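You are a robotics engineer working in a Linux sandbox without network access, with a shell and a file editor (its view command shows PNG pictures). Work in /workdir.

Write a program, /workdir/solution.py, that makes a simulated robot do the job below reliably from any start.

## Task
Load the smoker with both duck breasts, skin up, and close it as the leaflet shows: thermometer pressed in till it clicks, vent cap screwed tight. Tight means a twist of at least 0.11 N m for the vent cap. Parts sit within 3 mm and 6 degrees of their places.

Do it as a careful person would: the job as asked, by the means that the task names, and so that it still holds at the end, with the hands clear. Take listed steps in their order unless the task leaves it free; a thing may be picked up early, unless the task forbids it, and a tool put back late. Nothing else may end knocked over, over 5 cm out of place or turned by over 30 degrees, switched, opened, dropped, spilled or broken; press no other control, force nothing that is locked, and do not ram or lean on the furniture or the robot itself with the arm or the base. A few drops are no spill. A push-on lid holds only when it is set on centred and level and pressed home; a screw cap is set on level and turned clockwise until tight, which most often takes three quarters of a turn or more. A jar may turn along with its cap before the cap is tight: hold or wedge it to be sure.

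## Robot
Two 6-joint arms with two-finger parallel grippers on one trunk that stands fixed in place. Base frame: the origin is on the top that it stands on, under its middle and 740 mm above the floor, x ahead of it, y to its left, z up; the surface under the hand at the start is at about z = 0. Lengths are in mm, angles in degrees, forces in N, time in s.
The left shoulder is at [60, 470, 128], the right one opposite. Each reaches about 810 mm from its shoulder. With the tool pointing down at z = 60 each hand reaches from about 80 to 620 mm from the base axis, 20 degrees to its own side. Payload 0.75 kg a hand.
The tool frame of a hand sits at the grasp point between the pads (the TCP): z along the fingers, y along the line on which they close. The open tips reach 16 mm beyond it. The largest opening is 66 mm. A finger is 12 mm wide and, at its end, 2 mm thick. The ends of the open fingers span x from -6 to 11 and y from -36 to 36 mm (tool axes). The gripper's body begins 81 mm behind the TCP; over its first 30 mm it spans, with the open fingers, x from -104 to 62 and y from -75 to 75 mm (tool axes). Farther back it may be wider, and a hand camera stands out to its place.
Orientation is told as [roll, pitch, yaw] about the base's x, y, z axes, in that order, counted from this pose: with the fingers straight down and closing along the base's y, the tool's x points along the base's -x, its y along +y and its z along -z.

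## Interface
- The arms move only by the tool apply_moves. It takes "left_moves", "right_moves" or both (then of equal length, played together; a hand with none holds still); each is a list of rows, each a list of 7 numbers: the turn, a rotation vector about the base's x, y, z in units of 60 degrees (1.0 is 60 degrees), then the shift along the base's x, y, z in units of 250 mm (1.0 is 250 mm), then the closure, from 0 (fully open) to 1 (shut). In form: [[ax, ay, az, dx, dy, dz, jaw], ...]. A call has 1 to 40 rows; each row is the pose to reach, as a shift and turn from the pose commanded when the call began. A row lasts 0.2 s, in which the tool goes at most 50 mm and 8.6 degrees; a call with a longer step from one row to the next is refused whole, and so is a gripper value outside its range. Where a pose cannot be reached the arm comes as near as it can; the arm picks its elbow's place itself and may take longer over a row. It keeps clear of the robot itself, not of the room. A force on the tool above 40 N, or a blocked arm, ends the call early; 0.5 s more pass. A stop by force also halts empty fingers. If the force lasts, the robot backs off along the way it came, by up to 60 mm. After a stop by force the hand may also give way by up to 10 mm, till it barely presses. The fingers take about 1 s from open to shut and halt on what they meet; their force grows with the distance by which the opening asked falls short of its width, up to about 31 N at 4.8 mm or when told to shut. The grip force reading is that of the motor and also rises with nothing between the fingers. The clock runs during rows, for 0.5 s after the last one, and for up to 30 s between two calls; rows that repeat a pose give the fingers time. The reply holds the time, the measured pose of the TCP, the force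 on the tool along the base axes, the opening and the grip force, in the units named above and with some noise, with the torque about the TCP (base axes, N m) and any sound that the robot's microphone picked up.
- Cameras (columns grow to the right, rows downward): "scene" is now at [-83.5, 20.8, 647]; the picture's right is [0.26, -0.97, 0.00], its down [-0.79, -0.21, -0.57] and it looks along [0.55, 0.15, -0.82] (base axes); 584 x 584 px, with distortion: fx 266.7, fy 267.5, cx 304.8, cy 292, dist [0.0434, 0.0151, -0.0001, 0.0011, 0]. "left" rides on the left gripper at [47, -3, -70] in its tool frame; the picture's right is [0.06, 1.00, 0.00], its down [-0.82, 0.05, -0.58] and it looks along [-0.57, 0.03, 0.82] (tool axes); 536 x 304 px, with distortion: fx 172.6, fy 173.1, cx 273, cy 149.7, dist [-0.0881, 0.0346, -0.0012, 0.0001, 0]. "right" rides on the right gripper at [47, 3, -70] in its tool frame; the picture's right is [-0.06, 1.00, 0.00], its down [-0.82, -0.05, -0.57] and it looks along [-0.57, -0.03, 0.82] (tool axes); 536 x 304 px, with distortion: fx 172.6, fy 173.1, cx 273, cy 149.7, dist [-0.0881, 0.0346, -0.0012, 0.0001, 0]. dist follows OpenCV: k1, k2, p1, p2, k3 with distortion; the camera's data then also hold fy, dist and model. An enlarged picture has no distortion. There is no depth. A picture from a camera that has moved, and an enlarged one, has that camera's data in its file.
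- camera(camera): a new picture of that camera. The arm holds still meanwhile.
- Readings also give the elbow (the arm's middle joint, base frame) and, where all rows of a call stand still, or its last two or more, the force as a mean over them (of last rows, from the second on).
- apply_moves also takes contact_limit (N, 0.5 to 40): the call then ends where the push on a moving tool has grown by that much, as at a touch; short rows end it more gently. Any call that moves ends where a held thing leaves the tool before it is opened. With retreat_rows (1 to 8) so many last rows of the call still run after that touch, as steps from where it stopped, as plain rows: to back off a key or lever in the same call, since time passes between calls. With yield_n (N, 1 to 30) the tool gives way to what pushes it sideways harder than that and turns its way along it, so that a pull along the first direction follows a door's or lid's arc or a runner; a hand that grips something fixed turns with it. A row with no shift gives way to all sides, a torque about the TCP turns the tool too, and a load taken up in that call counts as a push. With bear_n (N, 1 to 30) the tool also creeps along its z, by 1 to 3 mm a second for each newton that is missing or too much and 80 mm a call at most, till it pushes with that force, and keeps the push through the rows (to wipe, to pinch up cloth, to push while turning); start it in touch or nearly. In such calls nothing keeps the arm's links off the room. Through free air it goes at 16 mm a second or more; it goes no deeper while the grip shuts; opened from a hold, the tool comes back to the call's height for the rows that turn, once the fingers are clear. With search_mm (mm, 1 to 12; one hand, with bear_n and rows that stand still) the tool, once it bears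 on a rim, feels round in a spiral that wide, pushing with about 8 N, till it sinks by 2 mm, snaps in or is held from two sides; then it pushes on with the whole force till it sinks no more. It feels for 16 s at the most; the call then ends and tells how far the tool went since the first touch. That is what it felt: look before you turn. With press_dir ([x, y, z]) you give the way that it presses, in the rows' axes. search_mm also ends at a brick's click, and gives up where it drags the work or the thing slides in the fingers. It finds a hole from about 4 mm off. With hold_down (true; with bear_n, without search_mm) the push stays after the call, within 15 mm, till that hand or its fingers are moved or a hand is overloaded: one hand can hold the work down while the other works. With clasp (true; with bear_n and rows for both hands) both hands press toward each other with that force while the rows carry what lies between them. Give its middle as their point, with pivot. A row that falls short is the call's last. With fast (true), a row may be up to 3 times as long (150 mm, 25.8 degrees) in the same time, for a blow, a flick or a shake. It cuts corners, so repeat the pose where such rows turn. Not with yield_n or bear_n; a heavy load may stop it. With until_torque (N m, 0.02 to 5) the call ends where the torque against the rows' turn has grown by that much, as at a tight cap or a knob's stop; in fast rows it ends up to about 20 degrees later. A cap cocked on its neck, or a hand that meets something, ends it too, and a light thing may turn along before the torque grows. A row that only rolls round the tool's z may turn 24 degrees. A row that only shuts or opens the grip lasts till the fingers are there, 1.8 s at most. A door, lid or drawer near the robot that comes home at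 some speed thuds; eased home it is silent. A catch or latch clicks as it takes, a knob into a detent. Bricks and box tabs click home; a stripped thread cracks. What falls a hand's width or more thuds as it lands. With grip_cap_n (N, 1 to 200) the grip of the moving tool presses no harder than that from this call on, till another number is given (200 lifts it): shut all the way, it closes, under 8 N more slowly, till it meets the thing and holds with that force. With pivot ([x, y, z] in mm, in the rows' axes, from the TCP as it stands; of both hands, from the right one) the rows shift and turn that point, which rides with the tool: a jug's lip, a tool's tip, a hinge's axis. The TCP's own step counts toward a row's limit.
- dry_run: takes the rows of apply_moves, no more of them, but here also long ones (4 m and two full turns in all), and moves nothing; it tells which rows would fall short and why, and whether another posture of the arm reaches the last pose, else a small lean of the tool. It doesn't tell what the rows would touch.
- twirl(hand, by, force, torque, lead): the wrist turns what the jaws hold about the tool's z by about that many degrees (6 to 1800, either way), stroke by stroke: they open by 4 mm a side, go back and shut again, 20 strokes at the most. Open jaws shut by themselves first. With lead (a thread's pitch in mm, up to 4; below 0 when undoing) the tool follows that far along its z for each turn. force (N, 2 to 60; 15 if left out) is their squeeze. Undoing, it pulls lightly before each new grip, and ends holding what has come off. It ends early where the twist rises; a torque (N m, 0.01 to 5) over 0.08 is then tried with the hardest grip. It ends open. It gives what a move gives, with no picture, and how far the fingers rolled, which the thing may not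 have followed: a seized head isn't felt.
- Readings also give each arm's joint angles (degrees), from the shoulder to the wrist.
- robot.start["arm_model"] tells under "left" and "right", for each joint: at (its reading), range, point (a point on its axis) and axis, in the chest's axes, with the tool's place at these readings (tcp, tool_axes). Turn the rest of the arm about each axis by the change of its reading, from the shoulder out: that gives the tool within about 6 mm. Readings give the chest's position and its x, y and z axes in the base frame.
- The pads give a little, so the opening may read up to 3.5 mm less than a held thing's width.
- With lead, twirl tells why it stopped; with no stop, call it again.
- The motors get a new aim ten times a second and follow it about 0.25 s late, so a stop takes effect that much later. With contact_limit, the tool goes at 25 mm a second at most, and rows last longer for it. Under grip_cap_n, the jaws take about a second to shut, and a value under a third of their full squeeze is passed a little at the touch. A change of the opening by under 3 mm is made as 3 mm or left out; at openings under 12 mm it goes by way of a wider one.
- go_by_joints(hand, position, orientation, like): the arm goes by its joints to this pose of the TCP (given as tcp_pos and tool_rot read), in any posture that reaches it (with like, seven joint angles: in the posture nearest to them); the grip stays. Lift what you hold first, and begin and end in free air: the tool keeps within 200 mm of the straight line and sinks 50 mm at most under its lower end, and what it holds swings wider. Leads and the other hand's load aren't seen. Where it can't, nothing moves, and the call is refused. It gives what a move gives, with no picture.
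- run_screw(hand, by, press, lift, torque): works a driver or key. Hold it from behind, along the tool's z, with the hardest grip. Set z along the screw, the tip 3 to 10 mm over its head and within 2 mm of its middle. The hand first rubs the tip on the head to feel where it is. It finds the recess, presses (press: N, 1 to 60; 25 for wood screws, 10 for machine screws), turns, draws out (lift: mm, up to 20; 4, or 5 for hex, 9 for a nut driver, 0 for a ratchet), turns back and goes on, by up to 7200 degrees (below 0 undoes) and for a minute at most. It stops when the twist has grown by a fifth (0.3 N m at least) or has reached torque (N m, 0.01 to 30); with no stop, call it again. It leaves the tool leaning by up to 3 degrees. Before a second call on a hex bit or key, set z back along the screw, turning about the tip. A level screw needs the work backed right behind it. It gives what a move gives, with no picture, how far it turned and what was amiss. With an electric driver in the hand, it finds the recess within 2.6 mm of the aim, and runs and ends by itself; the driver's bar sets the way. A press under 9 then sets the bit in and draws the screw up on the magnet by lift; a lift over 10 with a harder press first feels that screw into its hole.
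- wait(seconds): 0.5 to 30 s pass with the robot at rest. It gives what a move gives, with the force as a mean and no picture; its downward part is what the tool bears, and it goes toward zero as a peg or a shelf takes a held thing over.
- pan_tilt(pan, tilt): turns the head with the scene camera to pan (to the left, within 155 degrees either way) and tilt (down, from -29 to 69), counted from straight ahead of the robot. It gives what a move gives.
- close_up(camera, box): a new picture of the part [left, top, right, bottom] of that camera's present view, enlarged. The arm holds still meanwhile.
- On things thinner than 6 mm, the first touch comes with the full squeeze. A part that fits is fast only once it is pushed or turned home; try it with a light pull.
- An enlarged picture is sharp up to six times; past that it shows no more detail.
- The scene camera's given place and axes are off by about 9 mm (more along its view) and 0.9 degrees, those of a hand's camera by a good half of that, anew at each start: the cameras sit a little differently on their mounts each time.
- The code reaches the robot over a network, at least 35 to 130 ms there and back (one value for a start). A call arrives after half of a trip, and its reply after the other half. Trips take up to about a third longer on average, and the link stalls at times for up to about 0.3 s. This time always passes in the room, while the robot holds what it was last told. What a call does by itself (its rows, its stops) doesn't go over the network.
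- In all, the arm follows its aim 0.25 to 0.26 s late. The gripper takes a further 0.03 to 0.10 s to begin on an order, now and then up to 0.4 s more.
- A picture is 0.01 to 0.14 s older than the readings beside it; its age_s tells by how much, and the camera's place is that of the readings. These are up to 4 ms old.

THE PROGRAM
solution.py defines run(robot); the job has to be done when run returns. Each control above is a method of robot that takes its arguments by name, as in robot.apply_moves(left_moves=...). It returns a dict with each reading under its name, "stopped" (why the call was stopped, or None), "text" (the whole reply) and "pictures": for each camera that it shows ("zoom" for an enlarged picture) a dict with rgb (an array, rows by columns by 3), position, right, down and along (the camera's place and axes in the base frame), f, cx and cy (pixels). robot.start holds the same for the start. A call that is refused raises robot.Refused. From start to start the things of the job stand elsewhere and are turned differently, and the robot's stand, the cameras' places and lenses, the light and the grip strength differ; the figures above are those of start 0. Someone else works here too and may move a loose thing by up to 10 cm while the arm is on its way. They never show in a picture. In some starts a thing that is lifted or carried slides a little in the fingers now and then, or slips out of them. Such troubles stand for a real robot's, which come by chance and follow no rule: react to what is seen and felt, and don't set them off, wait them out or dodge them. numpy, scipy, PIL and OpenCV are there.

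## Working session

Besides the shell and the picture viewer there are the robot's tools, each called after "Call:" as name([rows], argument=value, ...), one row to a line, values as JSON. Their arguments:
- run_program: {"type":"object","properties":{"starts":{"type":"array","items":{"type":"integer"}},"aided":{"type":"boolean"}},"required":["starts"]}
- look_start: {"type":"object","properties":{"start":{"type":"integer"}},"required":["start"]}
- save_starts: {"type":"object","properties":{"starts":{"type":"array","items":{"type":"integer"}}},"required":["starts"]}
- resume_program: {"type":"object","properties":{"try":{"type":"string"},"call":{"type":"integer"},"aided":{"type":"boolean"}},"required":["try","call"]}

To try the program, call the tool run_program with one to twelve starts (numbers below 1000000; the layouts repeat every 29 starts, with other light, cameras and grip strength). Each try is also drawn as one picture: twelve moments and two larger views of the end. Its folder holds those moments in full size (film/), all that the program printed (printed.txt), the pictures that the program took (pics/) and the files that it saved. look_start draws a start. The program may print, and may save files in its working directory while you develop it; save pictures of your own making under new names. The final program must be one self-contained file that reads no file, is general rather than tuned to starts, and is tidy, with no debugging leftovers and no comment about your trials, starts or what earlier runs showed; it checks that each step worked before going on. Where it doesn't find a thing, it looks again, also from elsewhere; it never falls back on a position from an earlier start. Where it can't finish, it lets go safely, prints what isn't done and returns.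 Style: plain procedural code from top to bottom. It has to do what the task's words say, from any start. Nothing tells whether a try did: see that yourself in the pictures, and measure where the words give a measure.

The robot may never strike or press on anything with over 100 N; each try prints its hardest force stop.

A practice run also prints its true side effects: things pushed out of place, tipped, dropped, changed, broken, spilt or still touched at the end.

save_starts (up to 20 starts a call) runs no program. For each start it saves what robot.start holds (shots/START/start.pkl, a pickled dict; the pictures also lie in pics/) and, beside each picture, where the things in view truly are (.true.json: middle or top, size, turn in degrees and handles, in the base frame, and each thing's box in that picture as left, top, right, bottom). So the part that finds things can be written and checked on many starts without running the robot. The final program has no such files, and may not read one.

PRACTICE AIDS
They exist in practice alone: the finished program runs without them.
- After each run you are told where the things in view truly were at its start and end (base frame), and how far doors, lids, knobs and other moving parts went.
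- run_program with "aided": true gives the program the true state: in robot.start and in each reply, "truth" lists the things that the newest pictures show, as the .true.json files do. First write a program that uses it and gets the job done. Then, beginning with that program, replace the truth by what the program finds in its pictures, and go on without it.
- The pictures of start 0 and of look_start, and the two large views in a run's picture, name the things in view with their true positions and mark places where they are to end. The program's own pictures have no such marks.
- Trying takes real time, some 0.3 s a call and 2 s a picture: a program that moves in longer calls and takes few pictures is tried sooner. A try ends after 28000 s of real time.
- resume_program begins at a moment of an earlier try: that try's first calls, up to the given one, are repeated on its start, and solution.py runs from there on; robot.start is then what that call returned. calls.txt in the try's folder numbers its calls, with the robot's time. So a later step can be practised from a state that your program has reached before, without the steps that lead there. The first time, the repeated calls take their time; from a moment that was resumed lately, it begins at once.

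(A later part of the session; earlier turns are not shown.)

```bash
cd /workdir/dev; cat src/40_fit.py src/45_find.py
```

```text
# ---------------------------------------------------------------- fitting edges to pictures

def project(picture, points):
    return points[..., :2] / np.maximum(points[..., 2:], 1) * picture['f'] + [picture['cx'], picture['cy']]


def gradients(picture):
    if 'gradients' not in picture:
        image = cv2.GaussianBlur(np.log(picture['rgb'].astype(np.float32) + 20), (0, 0), 0.9)
        picture['gradients'] = cv2.Sobel(image, -1, 1, 0, scale=1 / 8), cv2.Sobel(image, -1, 0, 1, scale=1 / 8)
    return picture['gradients']


def robot_mask(picture, camera, covers=()):
    """Where the robot, and these clouds of points, fill the picture."""
    mask, lumps = np.zeros(picture['rgb'].shape[:2], np.uint8), list(covers)
    view = inv(where(camera + ' camera'))
    for hand in HANDS:
        tool = where(hand)
        width = state['reply'][hand + '_width']
        lumps += [carry(tool, finger) for finger in fingers(width) + fingers(width, CARRIAGE)]
        if hand != camera:
            elbow, wrist, _ = links(hand, state['q'][hand])
            bones = SHOULDER[hand] * [1, 1, 0], SHOULDER[hand], elbow[:3, 3], wrist[:3, 3], carry(tool, np.array([0, 0, -130]))
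            lumps += [carry(tool, corners(solid)) for solid in GRIPPER]
            lumps += [np.vstack([a + BALL * r, b + BALL * r]) for a, b, r in zip(bones, bones[1:], (70, 45, 48, 48))]
    for lump in lumps:
        points = carry(view, lump)
        points = points[points[:, 2] > 5]
        if len(points) > 2:
            cv2.fillConvexPoly(mask, cv2.convexHull(np.clip(project(picture, points), -2e4, 2e4).astype(np.int32)), 1)
    return cv2.dilate(mask, np.ones((7, 7), np.uint8)) > 0


def edge_candidates(picture, pixels, normals, reach):
    """The strongest edges across each sample: their offsets in pixels and their weights."""
    steps = np.arange(-reach - 1, reach + 2)
    tangents = normals[:, ::-1] * [1, -1]
    gx = gy = 0
    for side in (-2, 0, 2):
        grid = ((pixels + side * tangents)[:, None] + steps[:, None] * normals[:, None]).astype(np.float32)
        gx, gy = (g + cv2.remap(image, grid, None, cv2.INTER_LINEAR) / 3 for g, image in zip((gx, gy), gradients(picture)))
    across, along = (norm(gx * v[:, :1, None] + gy * v[:, 1:, None], axis=2) / 1.73 for v in (normals, tangents))
    a, b, c = across[:, :-2], across[:, 1:-1], across[:, 2:]
    strength = np.where((b > a) & (b >= c), np.maximum(b - 2 * along[:, 1:-1], 0), 0)
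    offsets = steps[1:-1] + np.clip(0.5 * (a - c) / np.minimum(a - 2 * b + c, -1e-9), -0.5, 0.5)
    best = np.argsort(-strength, 1)[:, :8]
    strength = np.take_along_axis(strength, best, 1)
    return np.take_along_axis(offsets, best, 1), strength ** 2 / (strength ** 2 + 0.015 ** 2)


def guesses(slopes, offsets, weights, blur, start, count=600):
    """Likely pose changes, each grown from a few edges drawn at random."""
    random, rows = state['random'], np.arange(count)
    mean, cover = np.tile(-start, (count, 1)), np.tile(np.eye(6), (count, 1, 1))
    odds = weights.max(1) + 1e-6
    for _ in range(10):
        i = random.choice(len(slopes), count, p=odds / odds.sum())
        gain = np.einsum('hab,hb->ha', cover, slopes[i])
        variance = (gain * slopes[i]).sum(1) + blur ** 2
        miss = offsets[i] - (slopes[i] * mean).sum(1, keepdims=True)
        merit = np.log(weights[i] + 1e-9) - 0.5 * miss ** 2 / variance[:, None] + random.gumbel(size=miss.shape)
        k = merit.argmax(1)
        trust = (merit[rows, k] > -3.5) / variance
        mean += gain * (miss[rows, k] * trust)[:, None]
        cover -= gain[:, :, None] * gain[:, None] * trust[:, None, None]
    some = slice(None, None, max(1, len(slopes) // 150))
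    miss = offsets[some] - (mean @ slopes[some].T)[:, :, None]
    support = (weights[some] * np.exp(-0.5 * (miss / (1.5 * blur)) ** 2)).max(2).sum(1) * some.step
    return list(mean[np.argsort(((mean + start) ** 2).sum(1) - support)[:12]])


def polish(slopes, offsets, weights, blur, start, change):
    rows = np.arange(len(slopes))
    for _ in range(6):
        miss = offsets - (slopes @ change)[:, None]
        match = weights * np.exp(-0.5 * (miss / blur) ** 2)
        k = match.argmax(1)
        support = match[rows, k]
        pull = slopes.T * support / (2 * blur) ** 2
        precision = pull @ slopes + np.eye(6)
        change = change + np.linalg.solve(precision, pull @ miss[rows, k] - change - start)
    return support.sum() - ((change + start) ** 2).sum(), change, support, precision


def samples(picture, edges, solids, screens, T):
    """The edge samples of a thing at T (camera frame) that the picture shows: points, pixels and normals."""
    eye = inv(T)[:3, 3]
    points, along = outline(edges, eye)
    seen = carry(T, points)
    pixels = project(picture, seen)
    size = np.array(picture['rgb'].shape[1::-1])
    ok = (seen[:, 2] > 20) & (pixels > 3).all(1) & (pixels < size - 4).all(1) & ~hidden(solids, eye, points)
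    for other_solids, other in screens:
        ok &= ~hidden(other_solids, inv(other)[:3, 3], carry(inv(other), seen))
    if 'mask' in picture:
        ok[ok] = ~picture['mask'][pixels[ok, 1].astype(int), pixels[ok, 0].astype(int)]
    tangents = unit(project(picture, carry(T, points[ok] + 0.2 * along[ok])) - pixels[ok])
    return points[ok], pixels[ok], tangents[:, ::-1] * [-1, 1]


def fit(views, T, root, solids=(), screens=(), rounds=((True, 2.5), (True, 1.6), (False, 1.2), (False, 0.9))):
    """Fit a thing near T to views (picture, edges). Gives its change, that one's precision and each sample's support."""
    total, precision, support = np.zeros(6), np.eye(6), np.zeros(0)
    for wide, blur in rounds:
        now = T @ twist(root @ total)
        found = []
        for picture, edges in views:
            points, pixels, normals = samples(picture, edges, solids, screens, now)
            if len(points) >= 8:
                moved = [project(picture, carry(T @ twist(root @ (total + step)), points)) for step in np.eye(6) * 0.02]
                slopes = ((np.array(moved) - pixels) * normals).sum(2).T / 0.02
                grain = np.hypot(1, 0.22 * picture['f'] / carry(now, points)[:, 2:])
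                reach = int(min(60, 2.5 * norm(slopes, axis=1).mean() * wide + 5 * grain.mean()))
                offsets, weights = edge_candidates(picture, pixels, normals, reach)
                found.append((slopes / grain, offsets / grain, weights))
        if not found:
            return np.zeros(6), np.eye(6), np.zeros(0)
        data = [np.vstack(column) for column in zip(*found)]
        trials = [np.zeros(6)] + (guesses(*data, blur, total) if wide else [])
        _, change, support, precision = max((polish(*data, blur, total, trial) for trial in trials), key=lambda result: result[0])
        total = total + change
    return total, precision, support


def snap(camera, box=None):
    """A new picture without distortion, of the whole view or a part of it."""
    height, width = state['lens'][camera]['rgb'].shape[:2]
    box = np.clip(box if box is not None else [0, 0, width, height], 0, [width, height] * 2)
    picture = dict(state['robot'].close_up(camera=camera, box=[int(v) for v in box])['pictures']['zoom'])
    if camera == 'scene':
        state['head'] = camera_pose(picture)
    return picture


def snap_around(camera, points, margin):
    """A picture that is enlarged round these points."""
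    lens = state['lens'][camera]
    size = np.array(lens['rgb'].shape[1::-1])
    seen = carry(inv(where(camera + ' camera')), (points[:, None] + BALL * margin).reshape(-1, 3))
    pixels = np.clip(project(lens, seen), 0, size)
    low, high = pixels.min(0), pixels.max(0)
    half = size / 2 * np.clip(((high - low) / size).max(), 1 / 6, 1)
    middle = np.clip((low + high) / 2, half, size - half)
    return snap(camera, np.r_[middle - half, middle + half])


def screens_for(name, viewer):
    view = inv(where(viewer))
    return [(SOLIDS[kind_of(other)], view @ where(other)) for other in state['poses'] if other != name]


def measure(picture, camera, name):
    """Fit a part to a picture and believe the result if its edges are there. Gives None if it is out of sight."""
    viewer, kind = camera + ' camera', kind_of(name)
    if 'mask' not in picture:
        picture['mask'] = robot_mask(picture, camera)
    T, slope = relation(viewer, name)
    root = np.linalg.cholesky(slope @ state['cover'] @ slope.T + np.diag(FIT_NOISE ** 2))
    change, precision, support = fit([(picture, EDGES[kind])], T, root, SOLIDS[kind], screens_for(name, viewer))
    if len(support) < 10:
        return None
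    if support.mean() < 0.42 + 4 / len(support) or norm(change) > 5.5:
        return False if len(support) >= 30 else None
    learn(slope, root, change, precision)
    return True


def look(camera, *names):
    """Look at parts with a camera, and tell for each whether it is about where it was expected."""
    picture = snap_around(camera, np.vstack([carry(where(name), EDGES[kind_of(name)][::4, :3]) for name in names]), 18)
    answers = []
    for name in names:
        seen = measure(picture, camera, name)
        if seen is False:
            loosen(name, [4, 0.3, 4, 1, 9, 3] if holder(name) else [5, 5, 0, 0, 0, 3] if name == 'pan' else [5, 5, 3, 3, 3, 4])
            seen = measure(picture, camera, name)
        answers.append(seen)
    return answers


def measure_fingers(hand, views):
    T, slope = relation(hand + ' camera', hand)
    root = np.linalg.cholesky(slope @ state['cover'] @ slope.T + np.diag(FIT_NOISE ** 2) / 4)
    change, precision, support = fit(views, T, root, rounds=((True, 4), (True, 2.5), (True, 1.5), (False, 1.2), (False, 0.9)))
    if support.mean() < 0.6:
        return False
    learn(slope, root, change, precision)
    return True


# ---------------------------------------------------------------- finding parts

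CELL = 2.0
GRID = np.stack(np.meshgrid(np.arange(-40, 720, CELL), np.arange(-720, 800, CELL), indexing='ij'), -1)
BOARD = 9.0
ROBOT_PARTS = [(True, 0, 0, 50, 50, 0, 700, 0), *[(True, 50, y, r, r, 0, top, 0) for y in (-470, 470) for r, top in ((105, 130), (95, 280))]]
# Per kind: the height and the outline of its rim, the step of the search in yaw, its colour and that one's weight.
RIMS = {'pan': (93, frame(119, 81.5, 0), 3, 'grey', 0.1), 'lid': (10, frame(120, 82.5, 0), 3, 'green', 1.0),
        'tray': (12, frame(112, 74.3, 0), 3, 'grey', 0.1), 'rack': (24, EDGES['rack'][:128], 3, 'grey', 0.0),
        'duck': (14, oval(27.5, 0, 64, b=61, power=2.3), 9, 'light', 0.6), 'cup': (15, oval(26.7, 0), 180, 'grey', 0.1),
        'puck': (19, oval(23.4, 0), 180, 'yellow', 0.6), 'cap': (16, oval(15.8, 0), 180, 'yellow', 0.6),
        'thermometer': (30, oval(22, 0), 180, 'white', 1.0), 'holder': (34, oval(13, 0), 180, 'light', 0.5)}
MARKS = {'lid': ('red', oval(6.5, 17, 8, GROMMET)), 'thermometer': ('grey', line((0, 0, 3), (0, 0, 50), 10)), 'cup': ('grey', oval(14, 5, 8)),
         'puck': ('yellow', oval(14, 19, 12)), 'cap': ('yellow', oval(13, 12, 12))}
LEANS = {'cup': 14, 'puck': 18, 'cap': 26}


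def survey():
    """Enlarged pictures of the whole table from the head."""
    lens = state['lens']['scene']
    ends = np.array([(x, y, z) for x, z in ((-10, 0), (620, 70)) for y in (-680, 780)])
    pixels = np.clip(project(lens, carry(inv(where('scene camera')), ends)), 0, lens['rgb'].shape[1::-1])
    size = 0.75 * lens['f']
    starts = [np.linspace(low, high - size, int((high - low) / (0.85 * size)) + 1) for low, high in zip(pixels.min(0), pixels.max(0))]
    return [snap('scene', [x, y, x + size, y + size]) for y in starts[1] for x in starts[0]]


def shade(image, colour):
    """How much of a colour there is in log colours."""
    r, g, b = np.moveaxis(image, -1, 0)
    ramps = {'grey': (0.25 - np.ptp(image, axis=-1)) / 0.15, 'green': (g - np.maximum(r, b) - 0.1) / 0.12,
             'yellow': (np.minimum(r, g) - b - 0.28) / 0.25, 'blue': (b - np.maximum(r, g) - 0.1) / 0.1, 'red': (r - g - 0.3) / 0.3}
    return np.clip(ramps[colour], 0, 1) if colour in ramps else g if colour == 'light' else image.min(-1)


def plan_view(pictures, camera, z, covers=()):
    """The pictures' log colours laid on the level z, and where they show neither the robot, the towel nor the covers."""
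    seen = carry(inv(where(camera + ' camera')), np.dstack([GRID, np.full(GRID.shape[:2], z)]))
    total, weight = np.zeros(seen.shape, np.float32), np.zeros(seen.shape[:2], np.float32)
    for picture in pictures:
        mask = robot_mask(picture, camera, covers)
        pixels = project(picture, seen).astype(np.float32)
        x, y = cv2.split(pixels)
        share = np.clip(np.minimum(np.minimum(x, mask.shape[1] - 1 - x), np.minimum(y, mask.shape[0] - 1 - y)), 0, 40)
        share *= (seen[..., 2] > 40) & (cv2.remap(mask.astype(np.uint8), x, y, cv2.INTER_NEAREST) == 0)
        image = cv2.remap(np.log(cv2.blur(picture['rgb'], (3, 3)).astype(np.float32) + 20), x, y, cv2.INTER_LINEAR)
        both = (share > 0) & (weight > 0)
        if both.sum() > 100:
            image += np.median(total[both] / weight[both, None] - image[both], 0)
        total += image * share[..., None]
        weight += share
    image = total / np.maximum(weight, 1e-6)[..., None]
    towel = cv2.morphologyEx((shade(image, 'blue') > 0.5).astype(np.uint8), cv2.MORPH_OPEN, np.ones((3, 3), np.uint8))
    return image, (weight > 0) & (cv2.morphologyEx(towel, cv2.MORPH_CLOSE, np.ones((9, 9), np.uint8)) == 0)


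def sweep(kind, image, known):
    """The likeliest places of a kind's rim in a plan view: (score, x and y, yaw)."""
    _, rim, yaw_step, colour, emphasis = RIMS[kind]
    slopes = cv2.Sobel(image, -1, 0, 1, scale=1 / 8) + 1j * cv2.Sobel(image, -1, 1, 0, scale=1 / 8)
    field = (slopes ** 2).mean(2) * cv2.erode(known.astype(np.uint8), np.ones((3, 3), np.uint8))
    field = np.dstack([field.real, field.imag]) / (abs(field) + 0.035 ** 2)[..., None]
    tint = shade(image, colour)
    layers = np.dstack([field, np.where(known, tint, np.median(tint[known]))]).astype(np.float32)
    stride = 2 if yaw_step < 180 else 1
    layers, grid = cv2.GaussianBlur(layers, (0, 0), 0.6 * stride)[::stride, ::stride], GRID[::stride, ::stride]
    half = int((norm(rim[:, :2], axis=1).max() + 16) / CELL / stride)
    layers = cv2.copyMakeBorder(layers, *[half] * 4, cv2.BORDER_REPLICATE)
    best, yaws = np.full(grid.shape[:2], -9.0), np.zeros(grid.shape[:2])
    for yaw in range(0, 180, yaw_step):
        cells = np.round(carry(turn(z=yaw), rim[:, :3])[:, :2] / CELL / stride).astype(np.int32) + half
        across = -(carry(turn(z=yaw), rim[:, 3:6]) @ [1, 1j, 0]) ** 2
        stencil = np.zeros((2 * half + 1, 2 * half + 1, 3), np.float32)
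        np.add.at(stencil, tuple(cells.T), np.c_[across.real, across.imag, 0 * across.real] / len(rim))
        inside = cv2.fillConvexPoly(np.zeros(stencil.shape[:2], np.uint8), cv2.convexHull(cells[:, ::-1].copy()), 1)
        around = cv2.dilate(inside, np.ones((3, 3), np.uint8), iterations=6 // stride) - inside
        depth = cv2.distanceTransform(inside, cv2.DIST_L2, 3)
        stencil[..., 2] = emphasis * (depth / depth.sum() - around / around.sum())
        score = cv2.matchTemplate(layers, stencil, cv2.TM_CCORR)
        best, yaws = np.maximum(best, score), np.where(score > best, yaw, yaws)
    best[distance(ROBOT_PARTS, np.c_[grid.reshape(-1, 2), np.ones(best.size)]).reshape(best.shape) < 5] = -9
    places = []
    for _ in range(5):
        i = np.unravel_index(best.argmax(), best.shape)
        places.append((best[i], grid[i], yaws[i]))
        best[norm(grid - grid[i], axis=2) < 25] = -9
    return places


def attitudes(kind, yaw):
    """The ways in which a part may lie on a level top, with its rim's middle on the z axis: (pose, that middle's height)."""
    middle = 44.4 if kind == 'thermometer' else RIMS[kind][0]
    ways = [(turn(z=yaw + flip), middle) for flip in (0, 180)[:1 + (kind == 'lid')]]
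    if kind in LEANS:
        ways += [(turn(z=azimuth) @ turn(y=LEANS[kind]), middle) for azimuth in range(0, 360, 72)]
    if kind == 'thermometer':
        ways += [(turn(y=180), 5.3)] + [(turn(z=azimuth) @ turn(y=61), 21.8) for azimuth in range(0, 360, 30)]
    return [(way @ shift(z=-middle), height) for way, height in ways]


def slack(kind):
    """How little is known of a part's pose where it was first seen."""
    lean = {'pan': 0.15, 'lid': 2.5, 'tray': 2, 'rack': 2, 'duck': 4, 'holder': 0.5}.get(kind, 7)
    return np.array([5, 5, 4, lean, lean, 4 * (RIMS[kind][2] < 180) + 0.1])


def off_centre(picture, point):
    """By how many pixels a point (camera frame) lies outside a picture."""
    half = np.array(picture['rgb'].shape[1::-1]) / 2
    return (abs(project(picture, point) - half) - half).max()


def best_pose(name, pictures, camera, point, yaw, level):
    """Fit a part in all its attitudes along the line of sight to a point. Gives the best fit's worth and pose."""
    kind, eye, results = kind_of(name), where(camera + ' camera'), []
    root, screens, ray = np.diag(slack(kind) + [0, 0, 0, 1, 1, 0]), screens_for(name, camera + ' camera'), point - eye[:3, 3]
    pictures = sorted(pictures, key=lambda picture: off_centre(picture, carry(inv(eye), point)))[:4 if RIMS[kind][2] < 9 else 1]
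    for way, height in attitudes(kind, yaw):
        T = shift(*ray * (level + height - eye[2, 3]) / ray[2] + eye[:3, 3]) @ way
        change, _, support = fit([(picture, EDGES[kind]) for picture in pictures], inv(eye) @ T, root, SOLIDS[kind], screens,
                                 ((True, 2.2), (True, 1.5), (False, 1.0)))
        T, tint = T @ twist(root @ change), 1.0
        if kind in MARKS:
            marks = carry(inv(eye) @ T, MARKS[kind][1][:, :3])
            picture = min(pictures, key=lambda picture: off_centre(picture, marks.mean(0)))
            colours = cv2.remap(picture['rgb'], project(picture, marks)[None].astype(np.float32), None, cv2.INTER_LINEAR)
            tint = shade(np.log(colours + 20.0), MARKS[kind][0]).mean()
        results.append(((support.sum() - 0.5 * change @ change) / (len(support) + 12) - 0.25 * (1 - tint) - 0.08 * (way[2, 2] < 0.99), T))
    return max(results, key=lambda result: result[0])


def covers_for(names, camera):
    """Clouds of points on these known things, which are not to be mistaken for others."""
    eye = where(camera + ' camera')
    clouds = [carry(where(name), outline(EDGES[kind_of(name)], (inv(where(name)) @ eye)[:3, 3])[0]) for name in names if name in state['poses']]
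    fixtures = [state['fixtures'][name] for name in names if name in state['fixtures']]
    return clouds + [carry(T, np.vstack([corners(solid) for solid in solids])) for solids, T in fixtures]


def detect(name, pictures, camera, covered, level=BOARD / 2, middle=(0, 0), radius=2000):
    """The worth and the pose of the best match for a part in pictures from one place."""
    z = RIMS[kind_of(name)][0] + level
    for picture in pictures:
        picture['mask'] = robot_mask(picture, camera)
    image, known = plan_view(pictures, camera, z, covers_for([other for other in covered if other != name], camera))
    known &= norm(GRID - middle[:2], axis=2) < radius
    places = sweep(kind_of(name), image, known) if known.sum() > 200 else []
    best = (-np.inf, 0.0, None)
    for score, place, yaw in places:
        if score > 0.6 * places[0][0]:
            worth, T = best_pose(name, pictures, camera, np.r_[place, z], yaw, level)
            best = max(best, (worth + 0.3 * score, worth, T), key=lambda result: result[0])
    return best[1:]


def map_table(pictures):
    """Note where the table is seen and where it is bare, and the leaflet, which leans back from its foot."""
    image, known = plan_view(pictures, 'scene', 0)
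    warmth = cv2.blur(image[..., 0] - image[..., 1], (3, 3))
    state['seen'], state['bare'] = known, known & (warmth > 0.5 * np.median(warmth[known & (GRID[..., 0] < 200)]))
    image, known = plan_view(pictures, 'scene', 0, covers_for(['pan'], 'scene'))
    white, far = shade(image, 'white') * (shade(image, 'grey') > 0), known & (GRID[..., 0] > 580)
    _, labels = cv2.connectedComponents((known & (white > np.percentile(white[far], 90) - 0.25)).astype(np.uint8))
    cells = GRID[labels == np.bincount(labels[far & (labels > 0)]).argmax()]
    foot = np.percentile(cells[:, 0], 1)
    ends = np.percentile(cells[cells[:, 0] < foot + 40, 1], [0, 100])
    steps = [block(45, max(np.ptp(ends) / 2, 210) + 5, z, z + 92, x=40 + z / 3) for z in (0, 92, 184)]
    state['fixtures']['leaflet'] = steps, shift(foot, ends.mean())
```

```bash
cd /workdir/dev; cat src/50_move.py src/60_plan.py
```

```text
# ---------------------------------------------------------------- moving
# A joint rests short of its command by its sag and, against its last motion, by its friction.

STIFFNESS = np.array([60.0, 165.0, 420.0, 40.0, 115.0, 10.0])
SAG = np.array([0, -1.08, -0.42, -0.5, -0.25, 0])
FRICTION = np.array([0.2, 0.56, 0.48, 0.2, 0.28, 0.22])
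SMALLEST_STEP = np.array([0.05, 0.06, 0.06, 0.1, 0.1, 0.1])


def home(hand):
    """Go to the waiting place by the joints, after which the commanded pose is known exactly."""
    place = [260, SHOULDER[hand][1], 290]
    note_reply(state['robot'].go_by_joints(hand=hand, position=place, orientation=[0, 0, 0]))
    state['drive'][hand].update(command=joints(hand, shift(*place) @ DOWN), sense=np.zeros(6), bias=np.zeros(6))


def note_reply(reply):
    state['reply'] = reply
    state['heard'] += [sound for sound in ('click', 'snap', 'crack') if sound in reply['text'].partition('heard:')[2].partition('\n')[0]]
    for hand in HANDS:
        note_joints(hand, joints(hand, read_pose(reply, hand)))


def levers(hand, q, point=(0, 0, 0)):
    """How a point of the tool moves with each joint, in m per radian."""
    points = [carry(links(hand, q + change)[2], np.array(point, float)) for change in np.eye(7, 6, -1) * 0.1]
    return (np.array(points[1:]) - points[0]) / 1000 / np.radians(0.1)


def give(hand, q, force, point=(0, 0, 0)):
    """By how much the command has to lead the joints for the tool to push with this force."""
    return np.degrees(levers(hand, q, point) @ force / STIFFNESS)


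def lag(hand, q, sense):
    elbow, wrist, tool = links(hand, q)
    outward = np.array([np.cos(np.radians(q[0])), np.sin(np.radians(q[0])), 0]) / 300
    e, w, t = ((T[:3, 3] - SHOULDER[hand]) @ outward for T in (elbow, wrist, tool))
    weight = np.cross(tool[:3, 2], [0, 0, -1])
    loads = np.array([0, 0.425 * e + 0.4 * w + 0.225 * t, 0.67 * w + 0.375 * t - 1.04 * e, weight @ wrist[:3, 2], weight @ wrist[:3, 1], 0])
    drive = state['drive'][hand]
    rest = SAG * loads + sense * (FRICTION + [0, 0.48, 0, 0, 0, 0] * abs(loads)) * drive['rub'] + drive['bias']
    return rest + (give(hand, q, [0, 0, drive['weight']]) if drive['weight'] else 0)


def send(hand, aims, step=40.0, **options):
    """Command these joint angles in turn, in rows of at most so many mm. Tells whether all rows were played."""
    drive, rows = state['drive'][hand], []
    for a, b in zip([drive['command']] + aims, aims):
        for count in itertools.count(1):
            between = [a + (b - a) * i / count for i in range(count + 1)]
            tools = [links(hand, q)[2] for q in between]
            if all((np.array(apart(A, B)) <= [step, 8.2]).all() for A, B in zip(tools, tools[1:])):
                break
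        rows += between[1:]
    while rows:
        origin, moves = links(hand, drive['command'])[2], []
        while rows and len(moves) < 40 and apart(origin, links(hand, rows[0])[2])[1] < 160:
            drive['command'] = rows.pop(0)
            T = links(hand, drive['command'])[2]
            moves.append(np.r_[untwist(T @ inv(origin))[3:] / 60, (T - origin)[:3, 3] / 250, drive['jaw']].tolist())
        note_reply(state['robot'].apply_moves(**{hand + '_moves': moves}, **options))
        if state['reply']['stopped']:
            drive.update(command=state['q'][hand].copy(), sense=np.zeros(6), bias=np.zeros(6))
            drive['emptied'] |= 'left the tool' in state['reply']['stopped']
            return False
        if 'out of reach' in state['reply']['text']:
            drive['command'] = state['q'][hand] + lag(hand, state['q'][hand], drive['sense'])
            return False
    return True


def reading_for(hand, T):
    """The joint readings at which the tool is truly at T."""
    q = joints(hand, shift(*-state['errors'][SLOT[hand]][17:]) @ T)
    return q - joint_errors(hand, q, state['errors'])


def move(hand, path, step=40.0, free=True, **options):
    """Take the tool through these true poses. In free air the joints' lag is learnt on the way."""
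    drive, begun = state['drive'][hand], state['q'][hand]
    aims, last, aim, sense = [], begun, drive['command'], drive['sense']
    drive['bias'] *= np.exp(-abs(reading_for(hand, path[-1]) - begun).max() / 60)
    for T in path:
        q = reading_for(hand, T)
        going = abs(q - last) > SMALLEST_STEP
        turning = going & (np.sign(q - last) != sense)
        sense = np.where(going, np.sign(q - last), sense)
        lead = lag(hand, q, sense)
        if len(path) > 1 and not aims and turning.any():
            aims.append(np.where(turning, last + lead, aim))
        aim, last = np.where(going, q + lead, aim), np.where(going, q, last)
        aims.append(aim)
    drive['sense'] = sense
    done = send(hand, aims, step, **options)
    if done and free:
        miss = np.clip(last - state['q'][hand], -0.5, 0.5) * (last != begun)
        drive['bias'] = np.clip(drive['bias'] + 0.35 * miss, -0.8, 0.8)
        drive['rub'] = np.clip(drive['rub'] + 0.06 * miss * sense / FRICTION, 0.7, 1.4)
    return done


def straight(A, B, spacing=12.0):
    """Poses along the straight way from A to B."""
    change = untwist(inv(A) @ B)
    count = int(max(norm(change[:3]) / spacing, norm(change[3:]) / 6)) + 1
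    return [A @ twist(change * i / count) for i in range(1, count + 1)]


def glide(hand, T, **options):
    return move(hand, straight(where(hand), T), **options)


def align(hand, T, near, level=0.8, point=(0, 0, 0)):
    """Bring a point of the tool (tool frame) to its place at the pose T, sparing the coarse wrist joints."""
    point = np.array(point, float)
    for _ in range(7):
        now = where(hand)
        miss = carry(T, point) - carry(now, point)
        turned = apart(now, T)[1] > level
        if not turned and norm(miss * [1, 1, 0.5]) < near:
            return True
        if not turned:
            q = joints(hand, now)
            q[:3] += np.degrees(np.linalg.solve(levers(hand, q, point)[:3].T, miss / 1000))
        if not glide(hand, T if turned else links(hand, q)[2]):
            return False
    return norm((carry(T, point) - carry(where(hand), point)) * [1, 1, 0.5]) < 2 * near


def set_jaw(hand, width, **options):
    drive = state['drive'][hand]
    drive['jaw'] = float(np.clip(1 - width / 66, 0, 1))
    send(hand, [drive['command']] * 2, **options)
    return state['reply'][hand + '_width']


# ---------------------------------------------------------------- planning

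BULK = {**SOLIDS, 'rack': SOLIDS['rack'] + [block(101.5, 65.5, 0, 25.5)]}
# Per kind: the height of the fingertips on the part, its width there and the squeeze.
GRIPS = {'cup': (7.5, 56, 20), 'puck': (11.2, 46.8, 20), 'tray': (6, 17.8, 200), 'rack': (42, 11.4, 200), 'duck': (3, 55, 6),
         'lid': (14, 37, 200), 'cap': (4, 31.6, 20), 'thermometer': (37, 44, 200), 'stem': (-24, 4.9, 200)}
SEATS = {'cup': ('pan', 0, 4), 'puck': ('pan', 0, 9.2), 'tray': ('pan', 0, 30.4), 'rack': ('pan', 0, 33.8), 'duck': ('pan', 50, 62),
         'lid': ('pan', 0, 87.2), 'cap': ('lid', VENT, 15.5), 'thermometer': ('lid', GROMMET, -15.5)}
ROUND = ('cup', 'puck', 'cap', 'thermometer')


def gripper_cloud(width):
    """Points on the gripper, each with the room that it needs."""
    points = []
    for solid in GRIPPER:
        ends = corners(solid)
        points += [line(a, b, int(norm(a - b) / 14) + 1)[:, :3] for a, b in itertools.combinations(ends, 2) if (a != b).sum() == 1] + [ends]
    for finger in fingers(width):
        points += [line(finger[i], finger[j], 7)[:, :3] for i, j in ((2, 4), (3, 5), (4, 6), (5, 7), (0, 8), (1, 9), (6, 10))] + [finger]
    points = np.vstack(points)
    return np.c_[points, np.interp(points[:, 2], [-80, -30, 8], [7, 3, 0])]


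def clearance(hand, cloud, poses, ignored=(), extra=()):
    """The least room that a cloud of points on a hand has to spare at these poses."""
    points = np.vstack([carry(T, cloud[:, :3]) for T in poses])
    least = np.minimum(points[:, 2], distance(ROBOT_PARTS, points))
    things = [(BULK[kind_of(name)], where(name)) for name in state['poses'] if name not in ignored]
    things += [(GRIPPER, where(other)) for other in HANDS if other != hand and load_of(other)]
    for solids, T in [*things, *state['fixtures'].values(), *extra]:
        least = np.minimum(least, distance(solids, carry(inv(T), points)))
    return (least - np.tile(cloud[:, 3], len(poses))).min()


def strain(hand, T, reserve=3):
    """A cost for the arm's posture at T; endless where it can't be taken with this much in reserve."""
    span = norm(T[:3, 3] - HAND * T[:3, 2] - SHOULDER[hand])
    if not 170 < span < 600 - 2 * reserve:
        return np.inf
    q = joints(hand, T) - state['errors'][SLOT[hand][:6]]
    spare = np.minimum(q - [-143, -103, 12, -123, 9, -169], [143, 70, 175, 123, 125, 169] - q)
    return np.inf if spare.min() < reserve else (np.maximum(18 - spare, 0) ** 2).sum() / 100 + (max(span - 560, 0) / 18) ** 2 + abs(q[5]) / 200


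def grasp_pose(kind, azimuth, lean, roll=0.0):
    """The tool's pose in the part's frame. A stem is taken from its tip."""
    T = turn(z=azimuth) @ turn(x=roll) @ turn(y=lean) @ DOWN @ shift(0 if kind == 'cap' else -2, 0, -10)
    height = 51.3 if kind == 'rack' else GRIPS[kind][0] - carry(T, FINGER[:2])[:, 2].min()
    return turn(x=180 * (kind == 'stem')) @ shift(z=height) @ T


def grasps(kind):
    """The ways to take a part, each with a cost."""
    azimuths = (-90, 90) if kind in ('duck', 'rack') else range(0, 360, 15)
    rolls = (0, -10, 10, -20, 20, -30, 30) if kind == 'rack' else (0,)
    return [(grasp_pose(kind, azimuth, lean, roll), (np.hypot(lean, roll) / 18) ** 2)
            for azimuth in azimuths for lean in range(-48, 49, 8) for roll in rolls]


def grip_of(name, grasp):
    """The width of a part in a grasp, the squeeze, and how far the jaws open to take it and to leave it."""
    _, width, squeeze = GRIPS['stem' if grasp[2, 2] > 0 else kind_of(name)]
    return width, squeeze, min(width + 24, 66), width + (6 if kind_of(name) == 'duck' else 10)


def seats(name):
    """The poses, in the frame of the part that carries it, at which a part counts as being in its place."""
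    kind = kind_of(name)
    _, x, z = SEATS[kind]
    sides = [x]
    if kind == 'duck':
        taken = [(inv(where('pan')) @ where(other))[0, 3] for other in state['fitted'] if kind_of(other) == 'duck' and other != name]
        sides = [side for side in (x, -x) if all(side * other < 0 for other in taken)]
    return [shift(side, 0, z) @ turn(z=yaw) for side in sides for yaw in range(0, 360, 15 if kind in ROUND else 180)]


def off_pan(point):
    """How far a point is from the pan, as seen from above."""
    return distance([block(120, 82.5, -1e4, 1e4)], carry(inv(where('pan')), point[None]))[0]


def hover_height(name, T):
    """How far a part has to be lifted from the pose T to pass over the pan."""
    top, least = {'cap': (112, 30), 'thermometer': (112, 50)}.get(name, (94, 30))
    return max(top + 8 - T[2, 3], 20) if off_pan(T[:3, 3]) < 18 and T[2, 3] < top + 50 else least


def best_way(name, source, hands, choices, targets):
    """The cheapest free way (cost, hand, grasp, target's number) to put a part at one of the targets.

    The part is taken at the pose source; without one it is in the hand already.
    """
    ways, known, held = [], {}, source is None
    lift, hovers = 0 if held else hover_height(name, source), [hover_height(name, target) for target, _ in targets]
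    for hand, (grasp, effort) in itertools.product(hands, choices):
        if not held:
            T = source @ grasp
            effort += max(strain(hand, pose) for pose in (T, shift(z=lift) @ T, T @ shift(z=-45))) + (tilt_of(T @ DOWN) / 30) ** 2
        for number, (target, extra) in enumerate(targets if effort < np.inf else ()):
            key = hand, (np.round(target @ grasp, 1) + 0.0).tobytes()
            if key not in known:
                known[key] = max(strain(hand, shift(z=z) @ target @ grasp, 0 if held else 3) for z in (0, hovers[number]))
            if known[key] + extra < np.inf:
                ways.append((effort + known[key] + extra, hand, grasp, number))
    wide, narrow = (gripper_cloud(width) for width in grip_of(name, choices[0][0])[2:])
    for cost, hand, grasp, number in sorted(ways, key=lambda way: way[0]):
        checks = [(narrow, [shift(z=z) @ targets[number][0] @ grasp for z in (0, 15, 30, 50)], [])]
        if not held:
            T = source @ grasp
            checks.append((wide, [T @ shift(z=-z) for z in (0, 20, 45)] + [shift(z=30) @ T], [(BULK[kind_of(name)], source)]))
        for cloud, poses, extra in checks:
            key = (np.round(poses[0], 1) + 0.0).tobytes(), len(extra)
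            if key not in known:
                known[key] = clearance(hand, cloud, poses, [name], extra)
            if known[key] < (-2 if held else -0.5):
                break
        else:
            return cost, hand, grasp, number
    return np.inf, None, None, None


def seat_targets(name):
    """The part's seats in the base frame. The lid's cost what its cap and its thermometer will."""
    targets = []
    for seat in seats(name):
        T, cost = where(SEATS[kind_of(name)][0]) @ seat, 0
        if name == 'lid':
            cost = min(strain(hand, T @ shift(VENT, 0, 30) @ turn(z=azimuth) @ DOWN) for hand in HANDS for azimuth in range(0, 360, 90))
            cost += carry(T, np.array([VENT, 0, 0]))[0] / 200
        targets.append((T, cost))
    return targets


def resting_places(name):
    """Free places on the table, those between the hands first: for each, the poses in which a part can lie there."""
    kind = kind_of(name)
    lying = shift(z=21.8) @ turn(y=61) @ shift(z=-44.4) if kind == 'thermometer' else np.eye(4)
    yaws = (0,) if kind in ('cup', 'puck', 'cap') else range(0, 360 if kind in ('lid', 'thermometer') else 180, 30)
    body = carry(lying, EDGES[kind][::5, :3])
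    body[:, :2] += unit(body[:, :2]) * (abs(EDGES[kind][:, 6]).max() + 10)
    for x, y in sorted(itertools.product(range(110, 500, 30), range(-420, 421, 30)), key=lambda place: 0.6 * place[0] + abs(place[1])):
        poses = []
        for T in (shift(x, y) @ turn(z=yaw) for yaw in yaws):
            points = carry(T, body)
            cells = tuple(np.clip((points[:, :2] - GRID[0, 0]) / CELL, 0, np.array(GRID.shape[:2]) - 1).astype(int).T)
            bare = state['bare'][cells].mean() > 0.95
            if bare or (kind in ('lid', 'tray', 'rack') and state['seen'][cells].all()):
                if clearance(holder(name), np.c_[points[:, :2], np.full((len(points), 2), [14.1, 0])], [np.eye(4)], [name]) > 14:
                    poses.append(shift(z=0 if bare else BOARD) @ T @ lying)
        if poses:
            yield poses


def meeting_places():
    """Poses in the air at which a hand offers the thermometer's dial to the other."""
    for x, z in ((260, 260), (300, 310), (220, 220)):
        yield [shift(x, 0, z) @ turn(z=azimuth) @ turn(y=tilt) for azimuth in (-90, 90) for tilt in (80, 95)]


def plan(name):
    """The next leg of a part's way: (hand, grasp, goal, pose). The goal is its 'seat', the 'table' or the other 'hand'."""
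    kind, giver, targets = kind_of(name), holder(name), seat_targets(name)
    inverted = kind == 'thermometer' and (state['poses'][name][2, 2] > 0 if giver else tilt_of(where(name)) > 120)
    source, hands = (None, [giver]) if giver else (where(name), HANDS)
    choices = [(inv(state['poses'][name]), 0)] if giver else grasps('stem' if inverted else kind)
    cost, hand, grasp, number = (np.inf,) * 4 if inverted else best_way(name, source, hands, choices, targets)
    best = cost, (hand, grasp, 'seat', seats(name)[number]) if cost < np.inf else None
    for count, poses in enumerate(meeting_places() if inverted else resting_places(name)):
        if best[0] < (np.inf if giver else 12 + 4 * count) or count > 40:
            break
        stops = []
        for T in poses:
            takers = [HANDS[int(T[1, 2] < 0)]] if inverted else HANDS
            onward = best_way(name, T, takers, grasps(kind), targets)[0]
            stops += [(T @ turn(z=spin), onward + 6) for spin in range(0, 360, 15 if kind in ROUND else 360) if onward < np.inf]
        cost, hand, grasp, number = best_way(name, source, hands, choices, stops)
        if cost < best[0]:
            best = cost, (hand, grasp, 'hand' if inverted else 'table', stops[number][0])
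    return best[1]


def within_reach(hand, T):
    """T, drawn toward the shoulder as far as the arm needs it."""
    wrist = T[:3, 3] - HAND * T[:3, 2] - SHOULDER[hand]
    radius = norm(wrist[:2])
    allowed = np.clip(radius, 120, np.sqrt(596 ** 2 - wrist[2] ** 2))
    return shift(*wrist[:2] * (allowed / radius - 1)) @ T


def travel(hand, goal):
    """Take the tool, with what it holds, to a pose in free air by a way that touches nothing."""
    start, goal = where(hand), within_reach(hand, goal)
    held = load_of(hand)
    cloud = gripper_cloud(state['reply'][hand + '_width'])[::2]
    for name in held:
        points = carry(inv(start) @ where(name), EDGES[kind_of(name)][::3, :3])
        cloud = np.vstack([cloud, np.c_[points, np.zeros(len(points))]])
    needed = min(15, clearance(hand, cloud, [start, goal], held) - 2)
    routes = []
    for height, bow in itertools.product((0, 130, 160, 190, 230, 290), (0, 0.5, 1)):
        A, B = (within_reach(hand, shift(z=max(height - T[2, 3], 0)) @ T) for T in (start, goal))
        qa, qb = joints(hand, A), joints(hand, B)
        count = int(max(apart(A, B)[0] / 32, abs(qb - qa).max() / 6)) + 2
        route = straight(start, A, 25) if apart(start, A)[0] > 1 else []
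        for s in np.arange(1, count + 1) / count:
            s = s - np.sin(2 * np.pi * s) / 16
            T = links(hand, qa + (qb - qa) * s)[2]
            T[:3, 3] = (A + (B - A) * s)[:3, 3]
            T[0, 3] += bow * np.sin(np.pi * s) * (320 - T[0, 3])
            route.append(within_reach(hand, T))
        route += straight(B, goal, 25) if apart(B, goal)[0] > 1 else []
        routes.append((min(clearance(hand, cloud, route[1:-1] or route, held), needed), route))
        if routes[-1][0] >= needed:
            break
    return move(hand, max(routes, key=lambda entry: entry[0])[1], step=48)


def park(hand):
    """Send an empty hand to its waiting place."""
    if not load_of(hand) and apart(where(hand), shift(260, SHOULDER[hand][1], 290) @ DOWN)[0] > 50:
        travel(hand, shift(260, SHOULDER[hand][1], 290) @ DOWN)
        home(hand)


def make_room(hand):
    park(HANDS[hand == 'left'])
```

```bash
cd /workdir/dev; cat src/65_search.py src/70_act.py
```

```text
# ---------------------------------------------------------------- searching

SEARCH_ORDER = ('lid', 'tray', 'rack', 'duck1', 'duck2', 'cup', 'cap', 'puck', 'thermometer')
LEAST_WORTH = {'cup': 0.42, 'puck': 0.25, 'cap': 0.3, 'thermometer': 0.22}


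def middle_of(name):
    return carry(where(name), np.array([0, 0, RIMS[kind_of(name)][0] * 0.6]))


def level_at(name, point):
    """The height at which a part would rest at a point."""
    carrier, _, z = SEATS[kind_of(name)]
    return BOARD / 2 if off_pan(point) > 0 else z if carrier == 'pan' else 98


def adopt(name, camera, worth, T):
    """Believe a match if it is good enough."""
    if worth < LEAST_WORTH.get(name, 0.4):
        return False
    set_part(name, T, slack(kind_of(name)) + [8, 8, 0, 0, 0, 0])
    look(camera, name)
    return True


def find_pan(pictures):
    """Find the pan, with all that is in it, unless it still is where it was."""
    if 'pan' in state['poses'] and look('scene', 'pan')[0]:
        return True
    top = 'lid' if 'lid' in state['fitted'] else 'pan'
    worth, T = detect(top, pictures, 'scene', ['leaflet'], SEATS['lid'][2] * (top == 'lid'))
    if worth < 0.3:
        return False
    former = yaw_of(where('pan')) if 'pan' in state['poses'] else 0
    set_part('pan', shift(*T[:2, 3]) @ turn(z=former + (yaw_of(T) - former + 90) % 180 - 90), [10, 10, 0.3, 0.15, 0.15, 3])
    return bool(look('scene', 'pan')[0])


def take_stock():
    """Look over the whole table for the pan and the loose parts."""
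    for hand in HANDS:
        park(hand)
    pictures = survey()
    if not find_pan(pictures):
        return False
    if 'leaflet' not in state['fixtures']:
        map_table(pictures)
    loose = [name for name in SEARCH_ORDER if name not in state['fitted'] and not holder(name)]
    last = {name: where(name) for name in loose if name in state['poses']}
    for name in last:
        del state['poses'][name], state['parent'][name]
    for name in loose:
        matches = [detect(name, pictures, 'scene', [*state['poses'], 'leaflet'])]
        if name in last and off_pan(last[name][:3, 3]) < 80:
            middle = where('pan')[:3, 3]
            matches.append(detect(name, pictures, 'scene', ['duck1', 'duck2'], level_at(name, middle), middle, 200))
        if not adopt(name, 'scene', *max(matches, key=lambda match: match[0])) and name in last:
            set_part(name, last[name], slack(kind_of(name)))
    if 'holder' not in state['fixtures'] and 'thermometer' in state['poses']:
        worth, T = detect('holder', pictures, 'scene', [*state['poses'], 'leaflet'], BOARD)
        state['fixtures']['holder'] = SOLIDS['holder'], shift(*(T if worth > 0.5 else where('thermometer'))[:2, 3], BOARD)
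    return True


def vantage(name, point, height):
    """Take the best placed hand to where its camera sees a point at a slant. Gives that hand."""
    marks, options = point + BALL * [20, 20, 4], []
    screens = [(SOLIDS[kind_of(other)], inv(where(other))) for other in state['poses'] if other != name]
    for hand, azimuth, lean in itertools.product(HANDS, range(0, 360, 20), (0, -15, 15, -30, 30)):
        T = shift(*point) @ turn(z=azimuth) @ turn(y=lean) @ DOWN @ shift(0.63 * height, 0, -height)
        cost = strain(hand, T) + norm(point - SHOULDER[hand]) / 150 + (lean / 15) ** 2
        if cost < np.inf and not load_of(hand):
            eye = (T @ state['mount'][hand])[:3, 3]
            unseen = sum(hidden(solids, carry(view, eye), carry(view, marks)).mean() for solids, view in screens)
            options.append((cost + 20 * unseen, hand, T))
    for _, hand, T in sorted(options, key=lambda option: option[0]):
        if clearance(hand, gripper_cloud(66), [T]) > 15:
            make_room(hand)
            arrived = travel(hand, T)
            set_jaw(hand, 66)
            return hand if arrived else None
    return None


def inspect(name, point, height=90):
    """Look for a part round a point with a hand's camera, and learn how it lies."""
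    hand = vantage(name, point, height)
    if hand is None:
        return False
    size = norm(RIMS[kind_of(name)][1][:, :2], axis=1).max()
    for radius in (size + 1.2 * height, size + 30):
        picture = snap_around(hand, point[None], radius)
        worth, T = detect(name, [picture], hand, ['duck1', 'duck2'] * (kind_of(name) == 'duck'), level_at(name, point), point, radius + 10)
        if T is None:
            return False
        point = carry(T, np.array([0, 0, RIMS[kind_of(name)][0] * 0.6]))
    return adopt(name, hand, worth, T)


def locate(name):
    """Make sure where a loose part lies, and if it is lost look for it all round the pan."""
    if name in state['poses']:
        if kind_of(name) not in ROUND and look('scene', name)[0] or inspect(name, middle_of(name), 90 if kind_of(name) in ROUND else 170):
            return True
        del state['poses'][name], state['parent'][name]
    pan = where('pan')[:3, 3]
    for x, y in ((100, 190), (100, -190), (0, 0), (-150, 200), (-150, -200), (0, 420), (0, -420)):
        point = pan + [x, y, 10]
        if inspect(name, point + [0, 0, level_at(name, point)], 170):
            return kind_of(name) not in ROUND or inspect(name, middle_of(name))
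    return False


def calibrate_arm(hand):
    """Learn an arm's errors from views of the pan."""
    middle = where('pan')[:3, 3]
    bearing = np.degrees(np.arctan2(*(middle - SHOULDER[hand])[1::-1]))
    for swing, height in ((0, 200), (60 * np.sign(bearing), 170)):
        if not (travel(hand, shift(*middle[:2], height) @ turn(z=bearing - swing) @ shift(x=-30) @ DOWN) and look(hand, 'pan')[0]):
            return False
    return True


# ---------------------------------------------------------------- taking and putting

# Per kind: the heights over its seat of the last pause and of the release, and its weight.
LOWERING = {'cup': (9, -0.5, 0.8), 'puck': (14, -0.5, 0.2), 'tray': (5, 1, 4), 'rack': (5, 1, 2), 'duck': (7, 2, 2),
            'lid': (11, -0.5, 4), 'cap': (12, -0.5, 0.3), 'thermometer': (36, 20, 0.5)}
UNGUIDED = ('tray', 'rack', 'duck')


def calibrate_fingers(hand):
    """Find the hand camera's place from the fingers' edges."""
    views = []
    for width in (26, 66):
        edges = finger_edges(set_jaw(hand, width))
        views += [(snap(hand, box), edges) for box in (None, (170, 90, 375, 207))]
    state['mount'][hand] = inv(read_pose(state['reply'], hand)) @ camera_pose(views[-1][0])
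    return measure_fingers(hand, views)


def holds(name):
    hand = holder(name)
    if hand is None or state['drive'][hand]['emptied']:
        return False
    width = grip_of(name, state['poses'][name])[0]
    return max(width - 6, 1.2) < state['reply'][hand + '_width'] < width + 3


def close_in(name, hand, grasp):
    """Bring the open fingers round a part under the hand's camera. Fails if the part isn't there any more."""
    make_room(hand)
    if not travel(hand, where(name) @ grasp @ shift(z=-70)):
        return False
    set_jaw(hand, grip_of(name, grasp)[2])
    if not look(hand, name)[0]:
        return False
    for _ in range(3):
        align(hand, where(name) @ grasp @ shift(z=-32), 1.5, 1.5)
        loosen(name, [1, 1, 0.3, 0.3, 0.3, 1])
        if not look(hand, name)[0]:
            return False
        if apart(where(hand), where(name) @ grasp @ shift(z=-32))[0] < 2.5:
            break
    else:
        if apart(where(hand), where(name) @ grasp @ shift(z=-32))[0] > 5:
            return False
    if not (glide(hand, where(name) @ grasp, step=12, free=False) and look(hand, name)[0]):
        return False
    goal = where(name) @ grasp
    if apart(where(hand), goal)[0] > 1.5:
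        align(hand, shift(z=where(hand)[2, 3] - goal[2, 3]) @ goal, 1.2, 2.5)
    return apart(where(hand), goal)[0] < 6


def back_off(hand, length):
    glide(hand, within_reach(hand, where(hand) @ shift(z=-length)), step=14)


def take(name, hand, grasp):
    """Grip a part and lift it, or take it over from the other hand."""
    giver, lift, near = holder(name), hover_height(name, where(name)), close_in(name, hand, grasp)
    width, squeeze, opening, _ = grip_of(name, grasp)
    if not near or not max(width - 6, 1.2) < set_jaw(hand, 0, grip_cap_n=squeeze) < width + 3:
        set_jaw(hand, opening, grip_cap_n=200)
        back_off(hand, 50)
        return False
    state['drive'][hand]['emptied'] = False
    set_part(name, where(name), [1.2, 1.2, 1.0, 2, 2.5, 2], hand)
    expect_load(hand, LOWERING[kind_of(name)][2])
    if giver:
        set_jaw(giver, 30)
        back_off(giver, 60)
        park(giver)
    else:
        rise(hand, lift)
    if holds(name):
        look(hand, name)
    return holds(name)


def offset(name, target):
    """How far a part is from its target: sideways, upward and by angle."""
    T = inv(target) @ where(name)
    return norm(T[:2, 3]), T[2, 3], tilt_of(T) if kind_of(name) in ROUND else apart(target, where(name))[1]


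def misfit(name):
    """The offset of a part from its nearest seat."""
    targets = [where(SEATS[kind_of(name)][0]) @ seat for seat in seats(name)]
    return offset(name, min(targets, key=lambda target: sum(apart(target, where(name)))))


def rise(hand, height):
    glide(hand, within_reach(hand, shift(z=height) @ where(hand)), step=14)


def let_go(name, carrier=None):
    hand, opening = holder(name), grip_of(name, state['poses'][name])[3]
    set_part(name, where(name), [2, 2, 2, 2, 2, 1.5], carrier)
    set_jaw(hand, opening, grip_cap_n=200)
    rise(hand, max(hover_height(name, where(name)), 40))


def set_down(name, T):
    """Lay a held part on the table."""
    hand = holder(name)
    for lift in (35, 10, LOWERING[kind_of(name)][1] if kind_of(name) in UNGUIDED else 0):
        goal = shift(z=lift) @ T @ inv(state['poses'][name])
        if not ((travel(hand, goal) if lift > 20 else glide(hand, goal, step=8, free=lift > 5)) and holds(name)):
            return False
        if lift > 5:
            loosen(name, [0.6, 0.1, 0.6, 0.2, 1.2, 0.4])
            look(hand, name)
            look('scene', name)
    let_go(name)
    set_part(name, shift(*where(name)[:2, 3], T[2, 3]) @ shift(*-T[:3, 3]) @ T, slack(kind_of(name)))
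    return True


def hand_over(name, T):
    """Offer a held part at a pose in the air, and take it there with the other hand."""
    giver = holder(name)
    make_room(giver)
    if not (travel(giver, T @ inv(state['poses'][name])) and holds(name)):
        return False
    look(giver, name)
    look('scene', name)
    cost, hand, grasp, _ = best_way(name, where(name), [HANDS[giver == 'left']], grasps(kind_of(name)), seat_targets(name))
    return cost < np.inf and take(name, hand, grasp)


def watch(name, carrier):
    """Look at a held part and at its carrier. Tells whether both are about where they were expected."""
    loosen(name, [0.6, 0.1, 0.6, 0.2, 1.2, 0.4])
    answers = list(zip(look(holder(name), carrier, name), look('scene', carrier, name)))
    return all(any(pair) for pair in answers)


def steer(name, carrier, seat, lift, near):
    """Bring a held part to this height over its seat, which is given in the carrier's frame."""
    hand = holder(name)
    for _ in range(5):
        goal = shift(z=lift) @ where(carrier) @ seat @ inv(state['poses'][name])
        align(hand, goal, near * 0.7, 1.5 if kind_of(name) in ROUND else 0.8, state['poses'][name][:3, 3])
        if not (holds(name) and watch(name, carrier)):
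            return False
        side, up, angle = offset(name, where(carrier) @ seat)
        if side < near and abs(up - lift) < 2 * near and angle < 2:
            break
    return side < 2 * near


def put(name, carrier, seat):
    """Lower a held part on to its seat."""
    hand, (pause, release, _) = holder(name), LOWERING[kind_of(name)]

    def goal(lift):
        return shift(z=lift) @ where(carrier) @ seat @ inv(state['poses'][name])

    hover = hover_height(name, where(carrier) @ seat)
    make_room(hand)
    if not (travel(hand, goal(hover)) and holds(name) and watch(name, carrier) and steer(name, carrier, seat, hover, 1.6)):
        return False
    for _ in range(4):
        if not (glide(hand, goal(pause), step=12) and steer(name, carrier, seat, pause, 0.9)):
            return False
        if kind_of(name) in UNGUIDED:
            return steer(name, carrier, seat, release, 0.9)
        for sway in (0, 1.5, 2.5):
            bottom = goal(release - sway)
            round_about = [shift(sway * np.cos(a), sway * np.sin(a)) @ bottom for a in np.arange(14) * np.pi / 6 if sway]
            move(hand, straight(where(hand), bottom) + round_about + [bottom] * bool(sway), step=6, free=False)
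            if not (holds(name) and watch(name, carrier)):
                return False
            side, up, angle = offset(name, where(carrier) @ seat)
            if side < 2.5 and up < release + 3.5:
                return True
            if side > 3.5:
                break
    return False


def seated(name, hand):
    """Look at a part that was put in, and tell whether it sits in its place."""
    kind = kind_of(name)
    carrier, _, z = SEATS[kind]
    set_jaw(hand, 66)
    if kind == 'thermometer':
        set_part(name, where(name) @ shift(z=-6), [1.5, 1.5, 4, 2, 2, 1], carrier)
    answers = [look(hand, carrier, name)[1]]
    park(hand)
    answers.append(look('scene', carrier, name)[1])
    side, up, angle = misfit(name)
    if kind in UNGUIDED and abs(up) < 4:
        assume_level(name, carrier, z)
        side = misfit(name)[0]
    highest = {'thermometer': 24, 'duck': 4}.get(kind, 2.8)
    return any(answers) and side < 2.4 and -4 < up < highest and angle < (10 if kind == 'thermometer' else 5)
```

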